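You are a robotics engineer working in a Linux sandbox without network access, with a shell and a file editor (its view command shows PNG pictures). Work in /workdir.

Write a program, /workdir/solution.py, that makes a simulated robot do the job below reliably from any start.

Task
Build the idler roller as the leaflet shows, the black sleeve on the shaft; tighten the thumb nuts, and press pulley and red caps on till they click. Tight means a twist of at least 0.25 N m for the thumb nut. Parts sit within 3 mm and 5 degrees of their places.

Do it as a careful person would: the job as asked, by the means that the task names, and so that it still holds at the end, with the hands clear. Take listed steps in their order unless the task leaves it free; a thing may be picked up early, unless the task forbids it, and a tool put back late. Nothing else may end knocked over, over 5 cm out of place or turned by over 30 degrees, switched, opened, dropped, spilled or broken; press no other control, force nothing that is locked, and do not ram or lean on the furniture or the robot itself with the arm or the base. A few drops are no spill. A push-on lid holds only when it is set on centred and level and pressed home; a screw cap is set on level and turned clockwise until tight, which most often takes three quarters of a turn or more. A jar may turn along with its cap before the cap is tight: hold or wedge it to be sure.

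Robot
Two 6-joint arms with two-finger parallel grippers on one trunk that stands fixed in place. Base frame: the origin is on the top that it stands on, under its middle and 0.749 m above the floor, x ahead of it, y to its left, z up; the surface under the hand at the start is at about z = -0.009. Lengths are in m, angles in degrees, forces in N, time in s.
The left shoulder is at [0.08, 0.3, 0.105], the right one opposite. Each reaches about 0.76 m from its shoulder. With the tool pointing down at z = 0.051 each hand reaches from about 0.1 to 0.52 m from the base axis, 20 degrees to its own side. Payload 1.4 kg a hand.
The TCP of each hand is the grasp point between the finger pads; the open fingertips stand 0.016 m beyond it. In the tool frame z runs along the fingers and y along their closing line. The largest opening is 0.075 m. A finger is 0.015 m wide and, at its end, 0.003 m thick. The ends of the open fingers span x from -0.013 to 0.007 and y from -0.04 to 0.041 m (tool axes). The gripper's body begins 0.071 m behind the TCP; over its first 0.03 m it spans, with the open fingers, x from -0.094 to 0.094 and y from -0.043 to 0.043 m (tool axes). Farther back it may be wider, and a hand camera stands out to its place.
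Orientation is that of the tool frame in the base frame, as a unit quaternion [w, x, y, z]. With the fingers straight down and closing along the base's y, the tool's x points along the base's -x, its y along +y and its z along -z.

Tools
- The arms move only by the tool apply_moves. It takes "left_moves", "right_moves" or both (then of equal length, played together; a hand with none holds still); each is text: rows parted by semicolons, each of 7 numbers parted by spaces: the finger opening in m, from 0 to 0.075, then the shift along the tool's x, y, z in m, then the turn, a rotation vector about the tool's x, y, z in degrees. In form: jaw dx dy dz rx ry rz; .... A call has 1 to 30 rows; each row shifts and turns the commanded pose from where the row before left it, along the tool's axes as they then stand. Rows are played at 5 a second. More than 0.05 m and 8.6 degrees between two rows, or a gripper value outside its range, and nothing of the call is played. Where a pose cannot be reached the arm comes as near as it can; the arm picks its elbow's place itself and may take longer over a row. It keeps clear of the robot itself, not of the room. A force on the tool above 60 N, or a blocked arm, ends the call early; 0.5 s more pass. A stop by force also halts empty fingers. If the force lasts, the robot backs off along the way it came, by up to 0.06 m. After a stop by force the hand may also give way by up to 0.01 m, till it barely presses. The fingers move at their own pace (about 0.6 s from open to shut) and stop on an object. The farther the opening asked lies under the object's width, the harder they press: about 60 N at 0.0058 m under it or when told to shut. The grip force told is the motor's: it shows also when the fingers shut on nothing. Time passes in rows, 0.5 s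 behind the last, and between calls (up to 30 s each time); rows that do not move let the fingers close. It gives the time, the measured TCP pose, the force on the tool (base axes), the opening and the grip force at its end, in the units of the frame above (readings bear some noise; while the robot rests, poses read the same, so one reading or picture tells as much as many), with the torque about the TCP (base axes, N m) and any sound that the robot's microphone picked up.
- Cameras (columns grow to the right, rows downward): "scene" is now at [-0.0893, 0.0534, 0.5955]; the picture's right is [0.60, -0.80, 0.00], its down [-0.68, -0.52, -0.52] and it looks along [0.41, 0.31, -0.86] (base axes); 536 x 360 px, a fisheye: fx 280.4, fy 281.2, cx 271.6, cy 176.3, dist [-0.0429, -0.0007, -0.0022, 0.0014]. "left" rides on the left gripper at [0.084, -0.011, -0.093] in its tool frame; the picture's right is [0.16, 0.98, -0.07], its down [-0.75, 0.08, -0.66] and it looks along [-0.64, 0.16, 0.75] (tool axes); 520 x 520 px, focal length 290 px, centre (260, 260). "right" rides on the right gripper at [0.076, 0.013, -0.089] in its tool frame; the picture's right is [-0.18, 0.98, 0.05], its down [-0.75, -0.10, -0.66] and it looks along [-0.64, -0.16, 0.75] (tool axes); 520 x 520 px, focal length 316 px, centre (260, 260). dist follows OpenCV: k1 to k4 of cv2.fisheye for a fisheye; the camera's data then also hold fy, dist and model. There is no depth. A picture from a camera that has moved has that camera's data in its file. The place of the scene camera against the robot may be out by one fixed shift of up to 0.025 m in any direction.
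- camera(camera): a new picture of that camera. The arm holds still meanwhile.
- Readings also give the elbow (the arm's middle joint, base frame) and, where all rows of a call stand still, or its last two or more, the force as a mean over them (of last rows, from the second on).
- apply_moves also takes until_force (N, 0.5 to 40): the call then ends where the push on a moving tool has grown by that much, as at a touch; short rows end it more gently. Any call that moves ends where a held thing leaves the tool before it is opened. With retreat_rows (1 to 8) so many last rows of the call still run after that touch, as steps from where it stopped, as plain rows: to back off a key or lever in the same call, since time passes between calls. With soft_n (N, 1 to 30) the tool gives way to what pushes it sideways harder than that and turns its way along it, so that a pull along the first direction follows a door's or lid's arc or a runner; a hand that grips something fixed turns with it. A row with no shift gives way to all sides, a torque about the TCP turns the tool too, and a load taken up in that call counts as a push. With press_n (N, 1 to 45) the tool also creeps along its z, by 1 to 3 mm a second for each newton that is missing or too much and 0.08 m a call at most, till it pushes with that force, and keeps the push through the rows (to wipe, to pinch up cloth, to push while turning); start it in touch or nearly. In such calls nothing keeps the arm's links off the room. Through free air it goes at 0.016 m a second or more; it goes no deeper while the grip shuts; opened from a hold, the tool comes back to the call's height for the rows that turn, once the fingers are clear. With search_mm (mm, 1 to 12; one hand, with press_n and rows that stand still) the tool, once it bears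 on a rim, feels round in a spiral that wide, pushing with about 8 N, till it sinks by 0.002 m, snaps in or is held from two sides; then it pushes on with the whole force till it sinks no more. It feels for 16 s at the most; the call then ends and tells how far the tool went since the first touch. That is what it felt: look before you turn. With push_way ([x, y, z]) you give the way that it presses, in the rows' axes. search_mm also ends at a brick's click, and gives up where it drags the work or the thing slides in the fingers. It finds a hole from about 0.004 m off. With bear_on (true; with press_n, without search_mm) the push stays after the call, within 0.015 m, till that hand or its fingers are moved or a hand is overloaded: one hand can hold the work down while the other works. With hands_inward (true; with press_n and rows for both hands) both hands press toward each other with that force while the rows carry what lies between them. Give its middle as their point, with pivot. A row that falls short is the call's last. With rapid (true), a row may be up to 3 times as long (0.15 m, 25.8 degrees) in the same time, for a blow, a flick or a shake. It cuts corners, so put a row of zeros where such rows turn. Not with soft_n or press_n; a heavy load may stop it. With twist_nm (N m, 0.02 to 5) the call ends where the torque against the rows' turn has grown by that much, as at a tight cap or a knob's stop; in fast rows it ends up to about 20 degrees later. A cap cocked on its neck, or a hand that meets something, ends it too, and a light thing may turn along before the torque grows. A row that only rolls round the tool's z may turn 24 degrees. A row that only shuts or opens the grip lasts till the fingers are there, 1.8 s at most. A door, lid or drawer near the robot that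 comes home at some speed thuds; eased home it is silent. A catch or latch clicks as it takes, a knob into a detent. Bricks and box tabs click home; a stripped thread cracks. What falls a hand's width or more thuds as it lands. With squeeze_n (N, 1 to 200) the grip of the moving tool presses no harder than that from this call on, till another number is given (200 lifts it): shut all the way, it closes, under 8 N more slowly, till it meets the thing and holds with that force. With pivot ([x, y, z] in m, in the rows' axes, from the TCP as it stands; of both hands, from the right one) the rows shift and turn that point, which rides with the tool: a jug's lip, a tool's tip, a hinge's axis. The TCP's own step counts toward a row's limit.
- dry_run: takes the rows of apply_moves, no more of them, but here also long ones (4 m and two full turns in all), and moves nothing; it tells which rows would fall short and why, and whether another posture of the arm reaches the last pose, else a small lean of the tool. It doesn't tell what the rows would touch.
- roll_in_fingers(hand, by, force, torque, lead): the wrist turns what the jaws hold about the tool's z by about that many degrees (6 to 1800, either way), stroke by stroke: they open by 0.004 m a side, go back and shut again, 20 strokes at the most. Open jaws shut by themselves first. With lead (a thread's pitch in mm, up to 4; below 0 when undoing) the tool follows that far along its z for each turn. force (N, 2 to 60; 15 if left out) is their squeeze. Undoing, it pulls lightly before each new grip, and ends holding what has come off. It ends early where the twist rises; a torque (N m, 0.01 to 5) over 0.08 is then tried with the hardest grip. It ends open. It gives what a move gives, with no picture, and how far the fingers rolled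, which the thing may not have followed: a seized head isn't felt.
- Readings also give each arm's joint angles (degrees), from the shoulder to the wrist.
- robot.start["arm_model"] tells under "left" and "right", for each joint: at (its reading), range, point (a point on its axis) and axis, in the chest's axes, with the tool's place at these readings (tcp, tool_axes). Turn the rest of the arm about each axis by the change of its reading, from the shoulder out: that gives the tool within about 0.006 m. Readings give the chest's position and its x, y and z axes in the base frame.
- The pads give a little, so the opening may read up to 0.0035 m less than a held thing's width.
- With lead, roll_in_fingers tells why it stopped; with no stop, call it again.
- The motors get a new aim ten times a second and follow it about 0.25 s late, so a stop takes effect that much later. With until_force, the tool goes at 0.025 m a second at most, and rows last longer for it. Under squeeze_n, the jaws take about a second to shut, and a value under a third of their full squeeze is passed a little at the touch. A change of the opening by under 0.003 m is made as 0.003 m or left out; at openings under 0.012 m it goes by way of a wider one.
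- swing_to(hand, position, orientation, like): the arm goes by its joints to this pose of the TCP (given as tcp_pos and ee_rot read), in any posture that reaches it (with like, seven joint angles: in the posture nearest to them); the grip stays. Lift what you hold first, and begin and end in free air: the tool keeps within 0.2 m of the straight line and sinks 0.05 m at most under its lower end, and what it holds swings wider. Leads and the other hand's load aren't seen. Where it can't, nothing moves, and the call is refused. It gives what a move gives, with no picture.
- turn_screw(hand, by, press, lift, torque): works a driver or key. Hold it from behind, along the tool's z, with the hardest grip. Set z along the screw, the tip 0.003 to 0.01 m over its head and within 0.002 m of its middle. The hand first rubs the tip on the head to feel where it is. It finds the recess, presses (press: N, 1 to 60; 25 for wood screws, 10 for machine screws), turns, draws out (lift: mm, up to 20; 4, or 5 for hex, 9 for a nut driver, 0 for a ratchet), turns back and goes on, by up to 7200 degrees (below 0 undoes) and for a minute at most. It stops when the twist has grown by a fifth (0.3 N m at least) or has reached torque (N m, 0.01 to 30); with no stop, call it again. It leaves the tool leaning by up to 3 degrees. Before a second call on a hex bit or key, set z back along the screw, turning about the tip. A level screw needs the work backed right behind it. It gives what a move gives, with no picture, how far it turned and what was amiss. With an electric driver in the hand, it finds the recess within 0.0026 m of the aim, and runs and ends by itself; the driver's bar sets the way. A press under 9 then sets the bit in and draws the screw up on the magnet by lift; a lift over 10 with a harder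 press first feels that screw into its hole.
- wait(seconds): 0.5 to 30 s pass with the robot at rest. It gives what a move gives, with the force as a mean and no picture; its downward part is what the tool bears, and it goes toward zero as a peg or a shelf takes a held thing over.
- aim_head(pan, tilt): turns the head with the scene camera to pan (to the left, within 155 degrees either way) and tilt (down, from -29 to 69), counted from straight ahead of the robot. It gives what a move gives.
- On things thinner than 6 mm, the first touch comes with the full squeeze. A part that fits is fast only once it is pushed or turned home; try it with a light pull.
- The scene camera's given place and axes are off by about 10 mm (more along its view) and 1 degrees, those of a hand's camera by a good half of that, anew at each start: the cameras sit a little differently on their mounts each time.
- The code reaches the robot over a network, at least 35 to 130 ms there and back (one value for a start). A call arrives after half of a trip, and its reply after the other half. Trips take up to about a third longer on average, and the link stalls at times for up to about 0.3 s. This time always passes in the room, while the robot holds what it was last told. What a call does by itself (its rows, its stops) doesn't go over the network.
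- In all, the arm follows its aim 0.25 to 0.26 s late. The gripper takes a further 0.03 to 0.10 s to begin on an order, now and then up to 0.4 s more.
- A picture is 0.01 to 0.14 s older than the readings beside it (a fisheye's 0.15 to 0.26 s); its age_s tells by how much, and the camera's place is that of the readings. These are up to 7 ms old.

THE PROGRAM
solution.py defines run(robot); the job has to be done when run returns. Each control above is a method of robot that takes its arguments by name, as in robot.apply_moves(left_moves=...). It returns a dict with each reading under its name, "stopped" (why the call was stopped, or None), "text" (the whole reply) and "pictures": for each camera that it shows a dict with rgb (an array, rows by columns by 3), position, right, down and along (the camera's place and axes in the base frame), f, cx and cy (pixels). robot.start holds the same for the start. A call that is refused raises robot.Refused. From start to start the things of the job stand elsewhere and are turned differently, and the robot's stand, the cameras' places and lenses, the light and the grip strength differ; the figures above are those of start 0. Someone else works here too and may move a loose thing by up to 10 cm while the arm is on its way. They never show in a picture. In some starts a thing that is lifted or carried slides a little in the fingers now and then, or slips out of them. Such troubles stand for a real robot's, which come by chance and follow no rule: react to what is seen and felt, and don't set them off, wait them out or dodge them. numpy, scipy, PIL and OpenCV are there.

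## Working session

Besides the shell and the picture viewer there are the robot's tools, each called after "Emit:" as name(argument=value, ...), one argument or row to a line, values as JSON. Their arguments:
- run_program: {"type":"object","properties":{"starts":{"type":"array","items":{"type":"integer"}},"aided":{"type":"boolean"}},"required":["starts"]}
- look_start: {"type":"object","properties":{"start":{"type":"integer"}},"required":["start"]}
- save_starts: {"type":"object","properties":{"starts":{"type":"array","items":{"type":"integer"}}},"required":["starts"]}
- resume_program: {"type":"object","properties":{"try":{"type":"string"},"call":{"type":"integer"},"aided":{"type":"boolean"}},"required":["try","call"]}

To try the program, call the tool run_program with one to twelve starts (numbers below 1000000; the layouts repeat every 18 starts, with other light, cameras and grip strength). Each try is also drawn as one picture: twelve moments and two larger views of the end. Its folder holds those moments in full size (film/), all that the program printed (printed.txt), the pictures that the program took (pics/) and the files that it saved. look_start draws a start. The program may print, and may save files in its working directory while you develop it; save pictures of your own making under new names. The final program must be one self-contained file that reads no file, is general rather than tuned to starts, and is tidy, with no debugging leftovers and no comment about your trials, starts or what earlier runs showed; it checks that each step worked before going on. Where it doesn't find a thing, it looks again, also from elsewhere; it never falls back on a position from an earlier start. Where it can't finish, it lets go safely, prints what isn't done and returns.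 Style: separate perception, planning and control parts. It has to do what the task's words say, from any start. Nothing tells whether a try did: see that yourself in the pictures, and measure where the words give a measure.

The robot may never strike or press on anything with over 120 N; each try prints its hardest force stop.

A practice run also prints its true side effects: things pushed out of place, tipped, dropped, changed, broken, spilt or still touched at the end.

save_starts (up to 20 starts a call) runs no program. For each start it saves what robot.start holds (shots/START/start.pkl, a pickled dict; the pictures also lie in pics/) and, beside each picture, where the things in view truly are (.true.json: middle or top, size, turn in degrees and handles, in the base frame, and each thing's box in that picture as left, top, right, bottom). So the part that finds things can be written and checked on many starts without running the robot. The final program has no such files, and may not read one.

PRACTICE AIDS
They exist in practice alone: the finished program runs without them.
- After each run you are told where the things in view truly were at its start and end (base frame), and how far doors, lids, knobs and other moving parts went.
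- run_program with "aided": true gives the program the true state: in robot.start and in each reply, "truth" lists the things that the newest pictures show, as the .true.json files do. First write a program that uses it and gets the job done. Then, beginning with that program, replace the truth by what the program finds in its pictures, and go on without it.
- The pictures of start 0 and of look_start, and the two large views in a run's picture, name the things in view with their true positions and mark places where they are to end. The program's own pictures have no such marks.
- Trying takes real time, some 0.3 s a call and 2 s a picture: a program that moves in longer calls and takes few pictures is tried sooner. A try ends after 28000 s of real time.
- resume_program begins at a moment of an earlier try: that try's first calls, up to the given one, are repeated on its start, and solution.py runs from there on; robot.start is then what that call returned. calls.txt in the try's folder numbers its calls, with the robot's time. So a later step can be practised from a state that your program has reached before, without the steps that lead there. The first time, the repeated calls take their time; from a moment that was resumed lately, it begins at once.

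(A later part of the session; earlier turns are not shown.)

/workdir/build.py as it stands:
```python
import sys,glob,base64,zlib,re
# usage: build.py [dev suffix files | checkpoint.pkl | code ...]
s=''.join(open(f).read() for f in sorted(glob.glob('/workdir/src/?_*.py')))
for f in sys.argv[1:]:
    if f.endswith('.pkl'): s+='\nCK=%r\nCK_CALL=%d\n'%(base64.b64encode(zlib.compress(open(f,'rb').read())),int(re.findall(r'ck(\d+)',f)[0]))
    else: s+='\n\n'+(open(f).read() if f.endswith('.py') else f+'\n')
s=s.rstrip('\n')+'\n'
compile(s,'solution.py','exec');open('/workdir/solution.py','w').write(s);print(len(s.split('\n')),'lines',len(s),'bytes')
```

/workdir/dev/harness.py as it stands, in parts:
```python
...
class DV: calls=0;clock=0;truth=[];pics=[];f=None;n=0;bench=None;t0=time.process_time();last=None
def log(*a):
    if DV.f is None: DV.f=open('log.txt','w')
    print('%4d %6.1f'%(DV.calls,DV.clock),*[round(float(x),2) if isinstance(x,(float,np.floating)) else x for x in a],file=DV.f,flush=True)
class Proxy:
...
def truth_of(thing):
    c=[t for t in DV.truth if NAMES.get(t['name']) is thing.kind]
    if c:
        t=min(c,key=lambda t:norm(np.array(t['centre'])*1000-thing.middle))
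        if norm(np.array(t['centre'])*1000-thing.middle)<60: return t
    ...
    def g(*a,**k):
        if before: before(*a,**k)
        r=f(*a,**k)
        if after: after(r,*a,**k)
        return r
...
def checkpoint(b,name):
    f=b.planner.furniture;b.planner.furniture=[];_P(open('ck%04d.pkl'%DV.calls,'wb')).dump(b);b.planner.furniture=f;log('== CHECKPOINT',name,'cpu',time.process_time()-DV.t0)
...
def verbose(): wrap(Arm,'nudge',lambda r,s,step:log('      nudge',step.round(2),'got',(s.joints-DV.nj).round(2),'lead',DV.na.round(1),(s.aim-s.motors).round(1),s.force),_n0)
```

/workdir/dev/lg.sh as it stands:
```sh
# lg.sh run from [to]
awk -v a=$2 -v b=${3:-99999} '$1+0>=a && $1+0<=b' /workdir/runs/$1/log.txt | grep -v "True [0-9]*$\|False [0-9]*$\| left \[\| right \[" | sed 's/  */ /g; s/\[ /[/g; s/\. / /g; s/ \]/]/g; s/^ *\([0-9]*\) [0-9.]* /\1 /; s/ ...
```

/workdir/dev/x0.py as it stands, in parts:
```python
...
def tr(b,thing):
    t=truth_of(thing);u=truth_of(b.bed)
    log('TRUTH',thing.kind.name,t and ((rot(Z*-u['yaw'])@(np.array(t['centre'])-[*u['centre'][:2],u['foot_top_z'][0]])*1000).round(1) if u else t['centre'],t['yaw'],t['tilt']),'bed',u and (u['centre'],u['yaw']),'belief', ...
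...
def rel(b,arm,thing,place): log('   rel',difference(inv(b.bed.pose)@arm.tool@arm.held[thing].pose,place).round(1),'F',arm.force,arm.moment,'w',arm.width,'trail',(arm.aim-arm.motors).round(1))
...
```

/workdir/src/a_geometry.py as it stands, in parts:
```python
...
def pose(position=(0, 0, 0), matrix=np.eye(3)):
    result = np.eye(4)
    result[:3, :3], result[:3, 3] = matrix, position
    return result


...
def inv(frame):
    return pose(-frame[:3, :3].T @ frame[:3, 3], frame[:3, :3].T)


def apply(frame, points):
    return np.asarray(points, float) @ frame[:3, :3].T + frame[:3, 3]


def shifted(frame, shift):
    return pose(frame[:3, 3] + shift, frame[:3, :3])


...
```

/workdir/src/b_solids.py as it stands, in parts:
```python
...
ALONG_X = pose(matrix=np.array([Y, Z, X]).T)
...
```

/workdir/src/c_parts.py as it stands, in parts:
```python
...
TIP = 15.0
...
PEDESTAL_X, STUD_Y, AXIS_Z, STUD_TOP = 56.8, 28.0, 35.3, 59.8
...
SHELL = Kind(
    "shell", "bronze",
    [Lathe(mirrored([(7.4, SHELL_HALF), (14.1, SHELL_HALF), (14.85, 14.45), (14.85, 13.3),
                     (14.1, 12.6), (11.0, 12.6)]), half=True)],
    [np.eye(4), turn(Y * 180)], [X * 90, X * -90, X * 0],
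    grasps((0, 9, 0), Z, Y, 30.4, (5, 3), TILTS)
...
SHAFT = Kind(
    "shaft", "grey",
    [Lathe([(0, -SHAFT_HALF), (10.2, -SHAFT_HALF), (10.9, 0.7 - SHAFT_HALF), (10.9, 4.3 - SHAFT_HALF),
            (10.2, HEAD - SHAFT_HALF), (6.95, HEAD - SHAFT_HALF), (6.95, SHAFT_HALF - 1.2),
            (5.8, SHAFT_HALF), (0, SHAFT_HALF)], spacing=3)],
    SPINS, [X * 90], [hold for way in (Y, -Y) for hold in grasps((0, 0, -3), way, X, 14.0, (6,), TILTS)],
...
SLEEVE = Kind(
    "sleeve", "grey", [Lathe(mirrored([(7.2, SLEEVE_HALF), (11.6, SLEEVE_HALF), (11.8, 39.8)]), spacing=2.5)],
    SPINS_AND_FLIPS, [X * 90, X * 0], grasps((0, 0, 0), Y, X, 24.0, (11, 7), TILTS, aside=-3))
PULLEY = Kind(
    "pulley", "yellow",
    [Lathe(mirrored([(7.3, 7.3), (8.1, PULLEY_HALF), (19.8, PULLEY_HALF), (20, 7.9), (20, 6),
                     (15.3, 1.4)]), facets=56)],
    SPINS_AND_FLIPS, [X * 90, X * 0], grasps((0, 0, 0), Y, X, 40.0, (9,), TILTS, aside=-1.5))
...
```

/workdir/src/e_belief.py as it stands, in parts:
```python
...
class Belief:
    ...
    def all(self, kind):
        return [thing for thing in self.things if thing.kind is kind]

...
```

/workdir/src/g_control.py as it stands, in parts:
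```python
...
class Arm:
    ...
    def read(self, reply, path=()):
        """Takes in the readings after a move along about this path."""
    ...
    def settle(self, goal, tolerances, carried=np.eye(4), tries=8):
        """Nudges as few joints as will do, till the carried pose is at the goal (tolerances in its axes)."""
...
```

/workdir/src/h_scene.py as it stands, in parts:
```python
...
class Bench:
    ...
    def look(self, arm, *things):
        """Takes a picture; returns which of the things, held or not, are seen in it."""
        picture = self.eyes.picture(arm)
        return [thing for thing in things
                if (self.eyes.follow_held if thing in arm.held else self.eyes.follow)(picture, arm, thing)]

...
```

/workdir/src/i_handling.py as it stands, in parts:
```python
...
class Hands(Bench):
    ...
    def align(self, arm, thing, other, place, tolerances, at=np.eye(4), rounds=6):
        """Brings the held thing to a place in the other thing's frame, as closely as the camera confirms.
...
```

```bash
cd /workdir && sh dev/lg.sh 027_start8 192 | grep -v "sleeve s0" | cut -c1-220; grep -A25 Traceback runs/027_start8/log.txt | grep -v "^ *[0-9]" | tail -8
```

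```text
229 nudge [0 0 0 -1.44 1.35 0] got [0.14 -0.01 0 -0.37 0.89 -0.31] lead [0.5 -1.8 -1.3 0.6 -1.6 -0.8] [0.3 -1.8 -1.3 -1.8 1.6 -0.5] [0.2 -0.4 -4.1]
229 rel [0.6 -2.2 -0.9 1.8 0.5 -0.2] F [0.2 -0.4 -4.1] [-0.07 -0.05 -0.02] w 22.7 trail [0.3 -1.8 -1.3 -1.8 1.6 -0.5]
230 nudge [0 0 0 -1.74 0.84 0.34] got [0 -0 0 -0.02 0.08 0] lead [0.3 -1.8 -1.3 -1.8 1.6 -0.5] [0.3 -1.8 -1.3 -3.1 2.3 1.1] [0.8 -1.6 -3.4]
230 rel [0.3 -2.3 -0.9 1.8 0.6 -0.2] F [0.8 -1.6 -3.4] [-0.06 -0.09 -0.09] w 22.7 trail [0.3 -1.8 -1.3 -3.1 2.3 1.1]
231 nudge [0 0 0 -1.91 0.93 0.35] got [0 0 0.01 -0.08 0.03 0.27] lead [0.3 -1.8 -1.3 -3.1 2.3 1.1] [0.4 -1.8 -1.3 -4.2 2.8 1.1] [0.7 -3.2 -2.7]
231 rel [0.1 -2 -0.9 1.8 0.6 0.1] F [0.7 -3.2 -2.7] [-0.03 -0.07 -0.08] w 22.7 trail [0.4 -1.8 -1.3 -4.2 2.8 1.1]
232 bed s0.59 v0.29 [0.2 0.4 0.3 0.1 -0 -0.1] m3
232 TRUTH sleeve (array([121., -3., 34.]), 2.0, 90) bed ([0.3, 0.084, 0.025], -90.0) belief [120.2 -2.06 33.04]
232 TRUTH shaft (array([1., -0., 34.]), 180.0, 90) bed ([0.3, 0.084, 0.025], -90.0) belief [0.14 0.03 34.03]
232 == CHECKPOINT in cpu 0.31
233 rel [2.3 -2.1 -7.5 -1 -0.5 -0.6] F [-1.8 -3.6 -3.1] [0.03 0.06 0] w 22.7 trail [0.6 0.7 -1.8 1.1 -1.9 -0.4]
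233 [1.1 1 -1.2] [-97.51 -0.39 38.72 1]
234 rel [18.2 -2.8 -3.2 -1.2 -4 -1.1] F [-1.7 -8.5 -2.3] [0.27 0.01 0.06] w 22.7 trail [1 1 -2 -2 -0.3 -0.3]
234 [1.5 3.8 -2.6] [-97.53 -0.4 38.65 1]
235 rel [43.2 -6.8 0.8 -3.5 -8.7 -2.8] F [-2 -13 -2.2] [0.19 0 -0.12] w 22.7 trail [2.2 1.2 -2.9 -6.7 2.6 0.1]
235 [1.3 6.5 -1.4] [-98.12 -0.03 37.04 1]
236 rel [19.6 -3.3 0.9 -1.2 -4.6 -1.3] F [-1.6 -6.8 0] [-0.16 0.04 -0.04] w 22.4 trail [0.8 1.2 -1.2 -5.1 2.2 0.1]
236 [1 2.2 -0.6] [-98.39 -0.59 36.26 1]
237 rel [6.1 -1.1 -3.7 -1 -1.5 -0.6] F [-2.2 -7.8 -1.8] [-0.14 0.01 0.02] w 22.4 trail [0.7 1 -0.9 -2.2 1 -0.6]
237 [1.9 3.1 -0.4] [-98.19 -1.06 36.78 1]
238 rel [9.6 -0.6 -3.6 -0.4 -2.6 -0.5] F [-3 -8.8 -2.3] [-0.1 -0.01 -0.02] w 22.4 trail [0.6 1.2 -1.5 -0.8 -0.6 -0.5]
238 [0.9 2.5 -1.8] [-98.11 -1.06 37.02 1]
239 bed s0.75 v0.54 [-1.1 -1.6 -1 -0.2 0.5 0.2] m7
239 sleeve NOT SEEN s0.19 v0.63 [-0.1 -0.1 -0.1 0.3 0 0] m2
239 TRUTH sleeve (array([9., -0., 41.]), -9.0, 86) bed ([0.3, 0.084, 0.025], -90.0) belief [7.66 0.39 38.58]
239 TRUTH shaft (array([-0., -1., 40.]), -144.0, 86) bed ([0.3, 0.084, 0.025], -90.0) belief [0.13 0.02 34.03]
239 == CHECKPOINT slid cpu 0.62
240 bed s0.77 v0.53 [-0 -0 0 0 0.1 0.1] m1
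241 nudge [1.48 0.69 -1.88 0 -2.82 -0.61] got [1.33 1.08 -1.43 -0.13 -3 -1.12] lead [0.6 1.2 -1.5 -0.8 -0.6 -0.5] [0.7 1.3 -1.8 -0.5 -1.1 -0.3] [-3.6 -8.1 -2.8]
242 nudge [0 -0.49 -0.37 0 0.48 0.41] got [0 -0.17 0.05 -0.81 0.61 0.08] lead [0.7 1.3 -1.8 -0.5 -1.1 -0.3] [0.7 -2 -2 0.3 1.1 1.1] [2.4 1.7 -3.9]
243 nudge [0 -0.54 0 0.56 0 0.62] got [0 -0.13 0.15 0 0.02 0.3] lead [0.7 -2 -2 0.3 1.1 1.1] [0.7 -2.3 -2.2 1.4 1.1 1.3] [3.9 4.8 -3.6]
244 nudge [0 -0.5 0 0.46 0 0.41] got [0 -0.11 -0.09 0.12 0 0.32] lead [0.7 -2.3 -2.2 1.4 1.1 1.3] [0.7 -2.5 -2.1 1.6 1.1 1.3] [3.3 3.7 -3.3]
245 nudge [0 -0.33 0 0.4 0 0.14] got [0 -0 0 0 0 0.08] lead [0.7 -2.5 -2.1 1.6 1.1 1.3] [0.7 -2.6 -2.1 1.7 1.1 1.2] [3.4 4 -4.1]
246 nudge [0 -0.34 0 0.4 0 0] got [0 -0.32 -0 0.1 0.39 0.02] lead [0.7 -2.6 -2.1 1.7 1.1 1.2] [0.7 -2.4 -2.1 1.7 0.7 1.2] [2.9 4.5 -3.1]
246 settle False 6 [-0.6 -1 -1.6 0.4 4.1 2.5]
247 bed s0.70 v0.57 [-0.2 -1.1 1.1 -0 -0 -0.1] m10
248 nudge [0 0 0 0.4 -0.73 -0.33] got [0.02 0.02 -0.2 0.3 -0.01 -0.91] lead [0.7 -2.4 -2.1 1.7 0.7 1.2] [0.6 -2.5 -1.9 1.5 -2 -0.4] [1 -0.1 -5.6]
249 nudge [0 0 0 0.25 -0.73 0.45] got [0.07 -0.22 0.19 -0.09 -0.31 0.29] lead [0.6 -2.5 -1.9 1.5 -2 -0.4] [0.6 -2.2 -2.1 1.8 -2.2 1.1] [3 4.2 -3.8]
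250 nudge [0 0 0.3 0 -0.62 0.17] got [0.08 -0.14 1.5 -0.07 -0.52 0.3] lead [0.6 -2.2 -2.1 1.8 -2.2 1.1] [0.5 -2 -0.1 1.9 -2 0.9] [3 5.8 -1.4]
251 nudge [0 0 -1.01 0 -0.2 0] got [0 0.19 -1.27 0.77 -0.08 0.32] lead [0.5 -2 -0.1 1.9 -2 0.9] [0.5 -2.3 -0.8 1 -1.9 0.6] [0.4 -0.6 -4.2]
252 nudge [0 0.56 -1.02 0 -0.28 -0.5] got [0.05 0.77 0.14 -0.45 -0.5 -0.92] lead [0.5 -2.3 -0.8 1 -1.9 0.6] [0.4 1.7 -2.2 1.5 -1.5 -0.5] [-1.4 -5.4 -2.3]
253 nudge [0 -0.52 -0.53 0 0 0] got [0 0 -0.23 0.04 0 -0.08] lead [0.4 1.7 -2.2 1.5 -1.5 -0.5] [0.5 -2.4 -2.1 1.4 -1.5 -0.4] [0.5 -0.9 -3.7]
253 settle False 6 [-5 -1.6 1.2 0.1 2.4 3.3]
254 bed s0.72 v0.60 [-0.4 -0.7 0.5 -0.1 -0 -0] m4
255 nudge [0 -0.73 0 0 0.24 0.56] got [0.03 -0.04 -0.35 0.08 0.81 0.11] lead [0.5 -2.4 -2.1 1.4 -1.5 -0.4] [0.4 -2.9 -1.7 1.3 0.9 1.3] [0.1 -0.6 -5]
256 nudge [0 -0.47 0 0 -1.02 -0.35] got [0 -0.17 -0.05 0 -0.14 -1.09] lead [0.4 -2.9 -1.7 1.3 0.9 1.3] [0.4 -2.9 -1.7 1.4 -2.3 -0.2] [1.7 3 -4]
257 nudge [0 -0.27 0 0 -0.96 0.47] got [0.02 -0.08 0.1 -0.03 -0.51 0.58] lead [0.4 -2.9 -1.7 1.4 -2.3 -0.2] [0.4 -2.8 -1.8 1.4 -2.5 0.7] [2.6 4.6 -4.7]
258 nudge [0 -0.23 0 0 -0.41 0.17] got [0 -0.04 -0 -0.01 0 0.02] lead [0.4 -2.8 -1.8 1.4 -2.5 0.7] [0.4 -2.7 -1.8 1.5 -2.6 1] [2.3 4.6 -3.6]
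259 nudge [0 -0.19 0 0 -0.44 0] got [0 0 0 0 0 0.] lead [0.4 -2.7 -1.8 1.5 -2.6 1] [0.4 -2.7 -1.8 1.5 -2.6 1] [2.2 4.5 -3.8]
260 nudge [0 -0.19 0 0 -0.44 0] got [0 0 -0.03 0 0 0.1] lead [0.4 -2.7 -1.8 1.5 -2.6 1] [0.4 -2.7 -1.8 1.4 -2.7 0.9] [1.2 1.3 -4.3]
260 settle False 6 [-1.8 -1.2 -0.6 -0.4 3.3 3.4]
261 bed s0.72 v0.56 [0.2 -0.6 0.4 0.1 0.1 -0.1] m7
262 nudge [0 -0.16 0 0 -0.68 -0.32] got [0.01 0 -0.07 0 -0.57 -0.72] lead [0.4 -2.7 -1.8 1.4 -2.7 0.9] [0.4 -2.7 -1.7 1.4 -2.4 -0.4] [1.6 2.7 -4]
263 nudge [0 0 0 0 -0.28 0.18] got [0 0.04 -0.12 0.06 0 0] lead [0.4 -2.7 -1.7 1.4 -2.4 -0.4] [0.4 -2.8 -1.6 1.3 -2.4 1] [-0.2 -0.4 -5.8]
264 nudge [0 0 0 0 -0.32 0] got [0 0 -0 0 -0 0.02] lead [0.4 -2.8 -1.6 1.3 -2.4 1] [0.4 -2.8 -1.6 1.3 -2.5 0.9] [-0.2 -0.9 -5.4]
265 nudge [0 0 0 0 -0.32 0] got [0 0 0 0 0 0.] lead [0.4 -2.8 -1.6 1.3 -2.5 0.9] [0.4 -2.8 -1.6 1.3 -2.5 0.9] [0.4 0.6 -4.9]
266 nudge [0 0 0 0 -0.32 0] got [0 0 0 0 0 0.] lead [0.4 -2.8 -1.6 1.3 -2.5 0.9] [0.4 -2.8 -1.6 1.3 -2.5 0.9] [-0.7 0 -5.4]
267 nudge [0 0 0 0 -0.32 0] got [0 0 -0.01 0 0 0] lead [0.4 -2.8 -1.6 1.3 -2.5 0.9] [0.4 -2.8 -1.6 1.3 -2.5 0.9] [-0.1 -0.3 -4.8]
267 settle False 6 [-1.2 -0.2 -0.5 -1 3.1 4]
268 bed s0.70 v0.55 [0.1 0.1 0.5 0.2 0.1 -0] m4
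269 nudge [0 -0.13 0 0 -0.19 0.23] got [0 0 0 0 0 0.] lead [0.4 -2.8 -1.6 1.3 -2.5 0.9] [0.4 -2.7 -1.6 1.3 -2.4 1.1] [-0.4 -0.5 -5]
270 nudge [0 -0.13 0 0 -0.19 0.23] got [0.01 0.01 0 0 -0.01 0.38] lead [0.4 -2.7 -1.6 1.3 -2.4 1.1] [0.4 -2.7 -1.6 1.3 -2.3 0.9] [-0.4 -1 -5.7]
271 nudge [0 -0.13 0 0 -0.19 0] got [0.01 0 0.11 0 0 0] lead [0.4 -2.7 -1.6 1.3 -2.3 0.9] [0.4 -2.6 -1.7 1.4 -2.2 0.9] [1.3 2.5 -4.4]
272 nudge [0 -0.21 0 0 0 0.35] got [0 0 -0.04 0 -0 0] lead [0.4 -2.6 -1.7 1.4 -2.2 0.9] [0.4 -2.7 -1.6 1.3 -2.2 1.2] [-0.1 0 -4.6]
273 nudge [0 -0.18 0 0 -0.11 0.16] got [0 -0.04 0.1 -0.03 0 0.5] lead [0.4 -2.7 -1.6 1.3 -2.2 1.2] [0.4 -2.6 -1.8 1.4 -2.1 0.7] [2.1 4.8 -4]
274 nudge [0 -0.2 0 0 0 0] got [0 0 0 0 0 0.] lead [0.4 -2.6 -1.8 1.4 -2.1 0.7] [0.4 -2.7 -1.8 1.4 -2.1 0.7] [2.1 3.5 -3.3]
274 settle False 6 [-1.7 -0.4 0.1 0.4 2.8 3.9]
275 bed s0.74 v0.55 [-0.2 -0.5 0.1 0 0.1 0] m4
276 nudge [0 -0.17 0 0 -0.15 -0.35] got [0 0.02 -0.18 0.01 0 -0.7] lead [0.4 -2.7 -1.8 1.4 -2.1 0.7] [0.4 -2.8 -1.6 1.3 -2.1 -0.5] [-0.2 -0.6 -6.1]
277 nudge [0 0 0 0 -0.44 -0.25] got [0 -0.02 0.17 -0.02 0 -0.41] lead [0.4 -2.8 -1.6 1.3 -2.1 -0.5] [0.4 -2.7 -1.7 1.4 -2.4 -0.6] [1.6 3.3 -3.7]
278 nudge [0 -0.17 0 0 -0.19 0.54] got [0 0.02 -0.17 0.02 0 0.03] lead [0.4 -2.7 -1.7 1.4 -2.4 -0.6] [0.4 -2.8 -1.6 1.3 -2.3 1.3] [0.5 -0.1 -5]
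279 nudge [0 0 0 0 -0.42 0.13] got [0 0.01 -0 0 0 0.39] lead [0.4 -2.8 -1.6 1.3 -2.3 1.3] [0.4 -2.8 -1.6 1.3 -2.5 0.9] [0.8 -0.7 -5.5]
280 nudge [0 0 0 0 -0.42 -0.2] got [0 0.08 -0.78 0.44 -0.11 -0.71] lead [0.4 -2.8 -1.6 1.3 -2.5 0.9] [0.4 -2.8 -0.8 0.9 -2.5 -0.3] [-0.2 -1.9 -4.6]
281 nudge [0 0 0.38 0 0.14 1.27] got [0 -0.28 1.2 -0.22 1.63 1.01] lead [0.4 -2.8 -0.8 0.9 -2.5 -0.3] [0.4 -2.5 0.2 1.2 0.1 1] [5.8 8.2 -1.5]
281 settle False 6 [-1.8 -5.4 -0.3 0.1 3.2 2.5]
281 False
282 rel [-0.2 -0.6 -2.6 -0.7 0.2 0.1] F [3 7.5 0.6] [-0.07 -0.07 -0.02] w 22.4 trail [-0.3 -2.2 0.7 -0.4 0.8 0.5]
283 bed s0.75 v0.53 [-0.7 -0.3 -0.6 -0.1 0.2 0] m1
283 TRUTH sleeve (array([1., -1., 34.]), 1.0, 90) bed ([0.3, 0.084, 0.025], -90.0) belief [-1.01 0.44 31.55]
283 TRUTH shaft (array([1., -1., 34.]), 180.0, 90) bed ([0.3, 0.084, 0.025], -90.0) belief [0.11 0.02 34.02]
286 bed s0.73 v0.57 [-0.9 -0.8 -1.7 -0.2 -0.1 0] m10
286 shaft s0.69 v0.21 [0.2 0.7 -1.8 -0 0 -0] m0
286 TRUTH sleeve (array([1., -1., 34.]), 0.0, 90) bed ([0.3, 0.084, 0.025], -90.0) belief [-1.03 0.18 30.58]
286 TRUTH shaft (array([1., -1., 34.]), -180.0, 90) bed ([0.3, 0.084, 0.025], -90.0) belief [0.13 0.01 34.01]
287 bed s0.72 v0.71 [0.6 0.6 -0.7 0.2 0 0.1] m10
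287 shaft s0.69 v0.31 [-0 -0.7 -0.1 0 0 0.2] m3
287 == CHECKPOINT sleeved cpu 2.43
287 scale 97.32 table -4.96
287 END cpu 2.44
```

```bash
cd /workdir && cat > dev/x4.py <<'EOF'
TOP=Hands
def axis(x,s): return pose((x*s,0,(AXIS_Z-.3)*s))@ALONG_X
def main(b):
    B=b.belief;s=B.scale;shaft,sleeve,pulley=(B.all(k)[0] for k in (SHAFT,SLEEVE,PULLEY));L,R=b.arms['left'],b.arms['right']
    place,tip=b.place,b.tip;at=pose(Z*40*s);g=R.held[sleeve].pose
    def shells():
        for t in B.all(SHELL):
            if t.built: t2=truth_of(t);log('shell',t2 and (t2['centre'],t2['tilt']))
    ft=pose(apply(L.tool,[1,0,TIP]),b.bed.pose[:3,:3]);c=inv(L.tool)@ft;way=b.bed.pose[:3,0]
    def left(d,tol=(1,2,2,4,4,4)): L.settle(shifted(ft,way*d),tol,c,tries=3);log('L',d,(apply(L.tool,[1,0,TIP])-ft[:3,3])@b.bed.pose[:3,:3],L.force)
    left(-11)
    R.settle(b.bed.pose@shifted(place,X*(tip+40*s+3)+Z*5)@at,(1,1,1,3,3,10),g@at,tries=4)
    R.settle(b.bed.pose@shifted(place,X*(tip+40*s-9)+Z*5)@at,(1,1,1,3,3,10),g@at,tries=4)
    R.settle(b.bed.pose@shifted(place,X*(tip+40*s-6)+Z*5)@at,(1,1,1,3,3,10),g@at,tries=4)
    verbose();log(b.align(R,sleeve,b.bed,shifted(place,X*(tip+40*s-6)),(.6,.6,1.5,2,2,8),at));tr(b,sleeve);tr(b,shaft);shells();checkpoint(b,'aligned');b.ft=ft,c
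    for d in (-3,5): left(d);R.read(DV.last);rel(b,R,sleeve,shifted(place,X*(tip+40*s-6)))
    b.look(R,b.bed,sleeve);tr(b,sleeve);tr(b,shaft);shells();checkpoint(b,'in')
EOF
python build.py dev/harness.py dev/x0.py dev/x4.py runs/026_start8/ck0228.pkl
```

```text
1939 lines 298238 bytes
```

Emit:
resume_program(
  try="026_start8",
  call=228,
  aided=true,
)

```text
start 8: the program ran to its end; ended at 391 s after 43 calls; force stops 0; side effects: idler shaft is still touched; idler sleeve is still touched; picture: runs/028_start8/film.png
truly, at the start (base frame, m): bearing bed middle [0.3, 0.084, 0.025], turned -90.0 degrees; bearing shell middle [0.231, 0.367, 0.007], turned -153.0 degrees; bearing shell middle [0.259, 0.305, 0.007], turned -6.0 degrees; idler shaft middle [0.393, 0.401, 0.015], turned 5.0 degrees; roller sleeve middle [0.322, 0.443, 0.019], turned -175.0 degrees; bearing cap middle [0.39, -0.19, 0.012], turned 44.0 degrees; bearing cap middle [0.377, -0.274, 0.012], turned -126.0 degrees; belt pulley middle [0.329, 0.336, 0.019], turned 5.0 degrees; nipple cap middle [0.352, -0.316, 0.006], turned -104.0 degrees; thumb nut middle [0.328, -0.148, 0.01], turned 164.0 degrees; thumb nut middle [0.296, -0.209, 0.01], turned 166.0 degrees; nipple cap middle [0.378, -0.336, 0.006], turned 92.0 degrees; thumb nut middle [0.281, -0.265, 0.01], turned -167.0 degrees; thumb nut middle [0.264, -0.339, 0.01], turned -18.0 degrees; idler cap tray middle [0.338, -0.268, 0.003], turned -106.0 degrees; idler shaft tray middle [0.311, 0.393, 0.008], turned -85.0 degrees
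truly, at the end (base frame, m): bearing bed middle [0.3, 0.084, 0.025], turned -90.0 degrees; bearing shell middle [0.299, 0.029, 0.023], turned 90.0 degrees; bearing shell middle [0.3, 0.139, 0.023], turned 90.0 degrees; bearing shell middle [0.232, 0.367, 0.007], turned -153.0 degrees; idler shaft middle [0.299, 0.078, 0.03], turned -180.0 degrees; roller sleeve middle [0.299, -0.035, 0.031], turned -1.0 degrees; bearing cap middle [0.39, -0.19, 0.012], turned 44.0 degrees; bearing cap middle [0.377, -0.274, 0.012], turned -126.0 degrees; belt pulley middle [0.198, 0.088, 0.016], turned -179.0 degrees; thumb nut middle [0.328, -0.148, 0.01], turned 164.0 degrees; thumb nut middle [0.296, -0.209, 0.01], turned 166.0 degrees; nipple cap middle [0.378, -0.336, 0.006], turned 92.0 degrees; thumb nut middle [0.281, -0.265, 0.01], turned -167.0 degrees; thumb nut middle [0.264, -0.339, 0.01], turned -18.0 degrees; idler shaft tray middle [0.311, 0.393, 0.008], turned -85.0 degrees; idler cap tray middle [0.338, -0.268, 0.003], turned -106.0 degrees
```

```bash
cd /workdir && sh dev/lg.sh 028_start8 192 | grep -v "sleeve s0\|bed s0" | cut -c1-220; grep -A25 Traceback runs/028_start8/log.txt | grep -v "^ *[0-9]" | tail -8
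```

```text
231 settle False 3 [1 -2.5 0.7 -1.6 -0.2 -1.8]
231 L -11 [-12.02 2.54 -0.67] [0.3 1.3 1]
234 settle True 3 [-0.2 -0.5 -0.2 -0.3 0.3 2.8]
238 settle False 4 [-2.4 -0.4 -0.7 -0.1 1.5 4.7]
240 settle True 2 [-0.1 -0.2 0.1 -0 0.6 5.1]
242 nudge [0 0.75 0 -0.34 0 0] got [0.06 0.92 0.04 -0.66 -0.08 0] lead [0.2 -1.6 -1.2 -0.8 -1.6 -0.2] [0.1 1.3 -1.3 -0.5 -1.5 -0.2] [-1.2 -2.8 -1.5]
243 nudge [0.67 0 0 0.32 -1.72 -0.72] got [0.7 0.16 -0.04 0.26 -1.63 -0.9] lead [0.1 1.3 -1.3 -0.5 -1.5 -0.2] [0.3 1.1 -1.2 0.8 -1.6 -0.5] [0.1 -3.1 -1.6]
244 nudge [0 -0.16 0 0.07 0 0.21] got [0 -0.03 -0.02 0.4 -0.02 0] lead [0.3 1.1 -1.2 0.8 -1.6 -0.5] [0.4 -1.6 -1.2 0.5 -1.5 1] [0.5 -0.9 -2.7]
245 nudge [0.34 0 0 -0.25 -0.9 -0.28] got [0.19 -0.02 -0.02 0 -0.49 -0.61] lead [0.4 -1.6 -1.2 0.5 -1.5 1] [0.5 -1.5 -1.2 -1.1 -1.9 -0.4] [0.5 0.5 -2.8]
246 nudge [-0.9 -0.28 0 -0.2 2.06 1.25] got [-0.88 -0.09 0.07 -0.53 2.93 0.92] lead [0.5 -1.5 -1.2 -1.1 -1.9 -0.4] [-0.4 -1.7 -1.3 -0.6 0.6 1] [-0.6 0.9 -3.5]
247 nudge [0.78 0 0 0.21 -2.73 -0.26] got [0.69 0 -0.03 0.15 -2.12 -0.31] lead [-0.4 -1.7 -1.3 -0.6 0.6 1] [0.5 -1.7 -1.2 0.8 -2 -0.7] [0.9 -0.4 -4]
247 settle False 6 [-0.2 -0.7 -1.2 -0.1 -0.5 6]
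249 nudge [0 0 0 0.09 -0.43 0] got [0.14 0 -0.04 0.24 -0.58 -0.18] lead [0.5 -1.7 -1.2 0.8 -2 -0.7] [0.3 -1.7 -1.2 0.6 -1.7 -0.5] [1.2 0.6 -4]
250 nudge [-0.91 -0.22 0 0 1.94 0.95] got [-0.93 -0.06 0.08 0 2.89 0.89] lead [0.3 -1.7 -1.2 0.6 -1.7 -0.5] [-0.4 -1.8 -1.3 0.7 0.5 0.8] [-0.1 1.3 -3.6]
251 nudge [0.75 0 0 -0.2 -2.62 -0.53] got [0.77 -0.09 -0.03 -0.05 -2 -0.8] lead [-0.4 -1.8 -1.3 0.7 0.5 0.8] [0.4 -1.7 -1.2 -0.9 -2 -0.4] [0.7 -0.6 -3.3]
252 nudge [-0.44 0 0 0 0.31 0.62] got [-0.41 -0.02 0.02 -0.44 1.42 0.19] lead [0.4 -1.7 -1.2 -0.9 -2 -0.4] [-0.4 -1.7 -1.3 -0.4 0.4 1.1] [0.5 1.4 -3.7]
253 nudge [0 0 0 0.33 -1.09 0.38] got [0 0 -0.01 0.43 -0.81 0.5] lead [-0.4 -1.7 -1.3 -0.4 0.4 1.1] [-0.4 -1.7 -1.2 0.6 -1.7 0.9] [0 0.5 -3.9]
254 nudge [0 0 0 0 -0.33 0] got [0 0 0.03 0 -0.2 0.09] lead [-0.4 -1.7 -1.2 0.6 -1.7 0.9] [-0.4 -1.7 -1.3 0.6 -1.7 0.8] [0.4 1.4 -3]
254 settle False 6 [-0 -0.5 0.2 0.2 -0.3 5.4]
256 nudge [0 0 0 -0.12 -0.15 -0.26] got [0 -0.14 0 -0.5 -0.2 -0.49] lead [-0.4 -1.7 -1.3 0.6 -1.7 0.8] [-0.5 -1.5 -1.3 -0.3 -1.6 -0.5] [-0.3 1.4 -3.6]
257 nudge [-0.6 0 0 0.39 1.46 0.73] got [-0.51 0 -0 0.49 2.38 0.44] lead [-0.5 -1.5 -1.3 -0.3 -1.6 -0.5] [-0.5 -1.6 -1.3 0.6 0.6 1] [-2.1 -0.7 -3.3]
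258 nudge [0 0 0 0 -1.2 0.32] got [-0.1 0 -0.01 0.18 -0.88 0.56] lead [-0.5 -1.6 -1.3 0.6 0.6 1] [-0.4 -1.6 -1.3 0.4 -1.8 0.7] [-1.1 0.6 -2.7]
259 nudge [0 0 0 -0.27 0 -0.13] got [0 0 -0.04 0 -0.22 -0.51] lead [-0.4 -1.6 -1.3 0.4 -1.8 0.7] [-0.5 -1.6 -1.2 -1 -1.5 -0.4] [-0.2 -0.7 -3.6]
260 nudge [0 0 0 -0.19 0.2 0.28] got [-0.16 0 -0 -0.46 1.43 0.12] lead [-0.5 -1.6 -1.2 -1 -1.5 -0.4] [-0.3 -1.6 -1.2 -0.6 0.3 0.9] [-0.6 0.7 -3.4]
261 nudge [0 0 0 0.26 -0.87 0.32] got [0 0 -0.04 0.67 -0.61 0.6] lead [-0.3 -1.6 -1.2 -0.6 0.3 0.9] [-0.3 -1.6 -1.2 0.3 -1.7 0.5] [-0.2 -0.4 -3.1]
261 settle False 6 [0.2 -1.4 0.9 0.4 0.4 3.8]
263 nudge [0 0 0 -0.4 -0.24 -0.31] got [0 0 0.02 -0.05 -0.6 -0.61] lead [-0.3 -1.6 -1.2 0.3 -1.7 0.5] [-0.3 -1.6 -1.2 -1 -1.3 -0.4] [-0.2 -1.1 -3.9]
264 nudge [0 0 0 -0.37 0.36 0.26] got [0 0 -0 -0.33 1.4 0] lead [-0.3 -1.6 -1.2 -1 -1.3 -0.4] [-0.3 -1.6 -1.2 -0.9 0.4 1] [-0.9 -0.5 -4.3]
265 nudge [0 0 0 0 -1.06 0.29] got [-0.03 0 0 -0.3 -0.73 0.52] lead [-0.3 -1.6 -1.2 -0.9 0.4 1] [-0.2 -1.5 -1.2 -0.6 -1.7 0.7] [-0.2 0.9 -3.1]
266 nudge [0 0 0 0.26 -0.24 -0.18] got [0 0 0 0.29 -0.29 -0.53] lead [-0.2 -1.5 -1.2 -0.6 -1.7 0.7] [-0.3 -1.6 -1.2 0.7 -1.6 -0.4] [0.5 -0.5 -3.7]
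266 settle True 4 [0.1 0 0.3 -0.3 0.6 4.1]
267 True
267 TRUTH sleeve (array([115., -1., 34.]), 2.0, 91) bed ([0.3, 0.084, 0.025], -90.0) belief [114.09 -0.13 33.7]
267 TRUTH shaft (array([-10., 0., 34.]), -180.0, 90) bed ([0.3, 0.084, 0.025], -90.0) belief [0.14 0.03 34.03]
267 shell ([0.3, 0.029, 0.023], 0)
267 shell ([0.3, 0.139, 0.023], 0)
267 == CHECKPOINT aligned cpu 1.21
268 nudge [-2.02 0 0 -0.59 0 1.68] got [-1.98 0.1 -0.17 -1.07 -0.09 2.3] lead [-0.6 1.4 -0.5 1.8 -1.4 -1.2] [-0.6 1.3 -0.3 -0.4 -1.4 0.4] [-0.9 0.8 1.1]
268 settle True 1 [0.4 -1.6 -0.4 -0.6 0.1 -0.6]
268 L -3 [-3.43 1.56 0.41] [-0.9 0.8 1.1]
268 rel [1.9 -0.2 -0.1 4.2 0.2 -0.2] F [-0.1 0.2 -3.4] [0.04 0.03 0.04] w 22.7 trail [-0.3 -1.6 -1.2 0.4 -1.3 -0.4]
269 nudge [-1.95 0 0 -1.14 0.23 1.58] got [-1.9 0.1 -0.12 -2.32 0 2.28] lead [-0.6 1.3 -0.3 -0.4 -1.4 0.4] [-0.6 1.2 -0.2 0.4 1.2 0.3] [0.5 2.3 0.6]
270 nudge [0 0.24 0 1.21 0 -0.22] got [-0.01 0 0.13 1.33 0.31 -0.39] lead [-0.6 1.2 -0.2 0.4 1.2 0.3] [-0.6 1.3 -0.3 0.6 0.8 -0.7] [-0.7 0.5 0.8]
270 settle True 2 [0.3 0.7 0.3 0.3 -0.1 0.7]
270 L 5 [4.69 -0.66 -0.33] [-0.7 0.5 0.8]
270 rel [4.9 -0.5 0.3 4.2 -0.5 -0.4] F [0.6 -0.6 -2.6] [-0.06 0.02 0.04] w 22.7 trail [-0.2 -1.5 -1.2 -0.3 -0.9 -0.3]
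271 TRUTH sleeve (array([119., -1., 35.]), -1.0, 90) bed ([0.3, 0.084, 0.025], -90.0) belief [118.85 -0.32 34.33]
271 TRUTH shaft (array([6., -1., 34.]), -180.0, 90) bed ([0.3, 0.084, 0.025], -90.0) belief [0.14 0.03 34.03]
271 shell ([0.299, 0.029, 0.023], 0)
271 shell ([0.3, 0.139, 0.023], 0)
271 == CHECKPOINT in cpu 1.43
271 scale 97.42 table -4.95
271 END cpu 1.44
```

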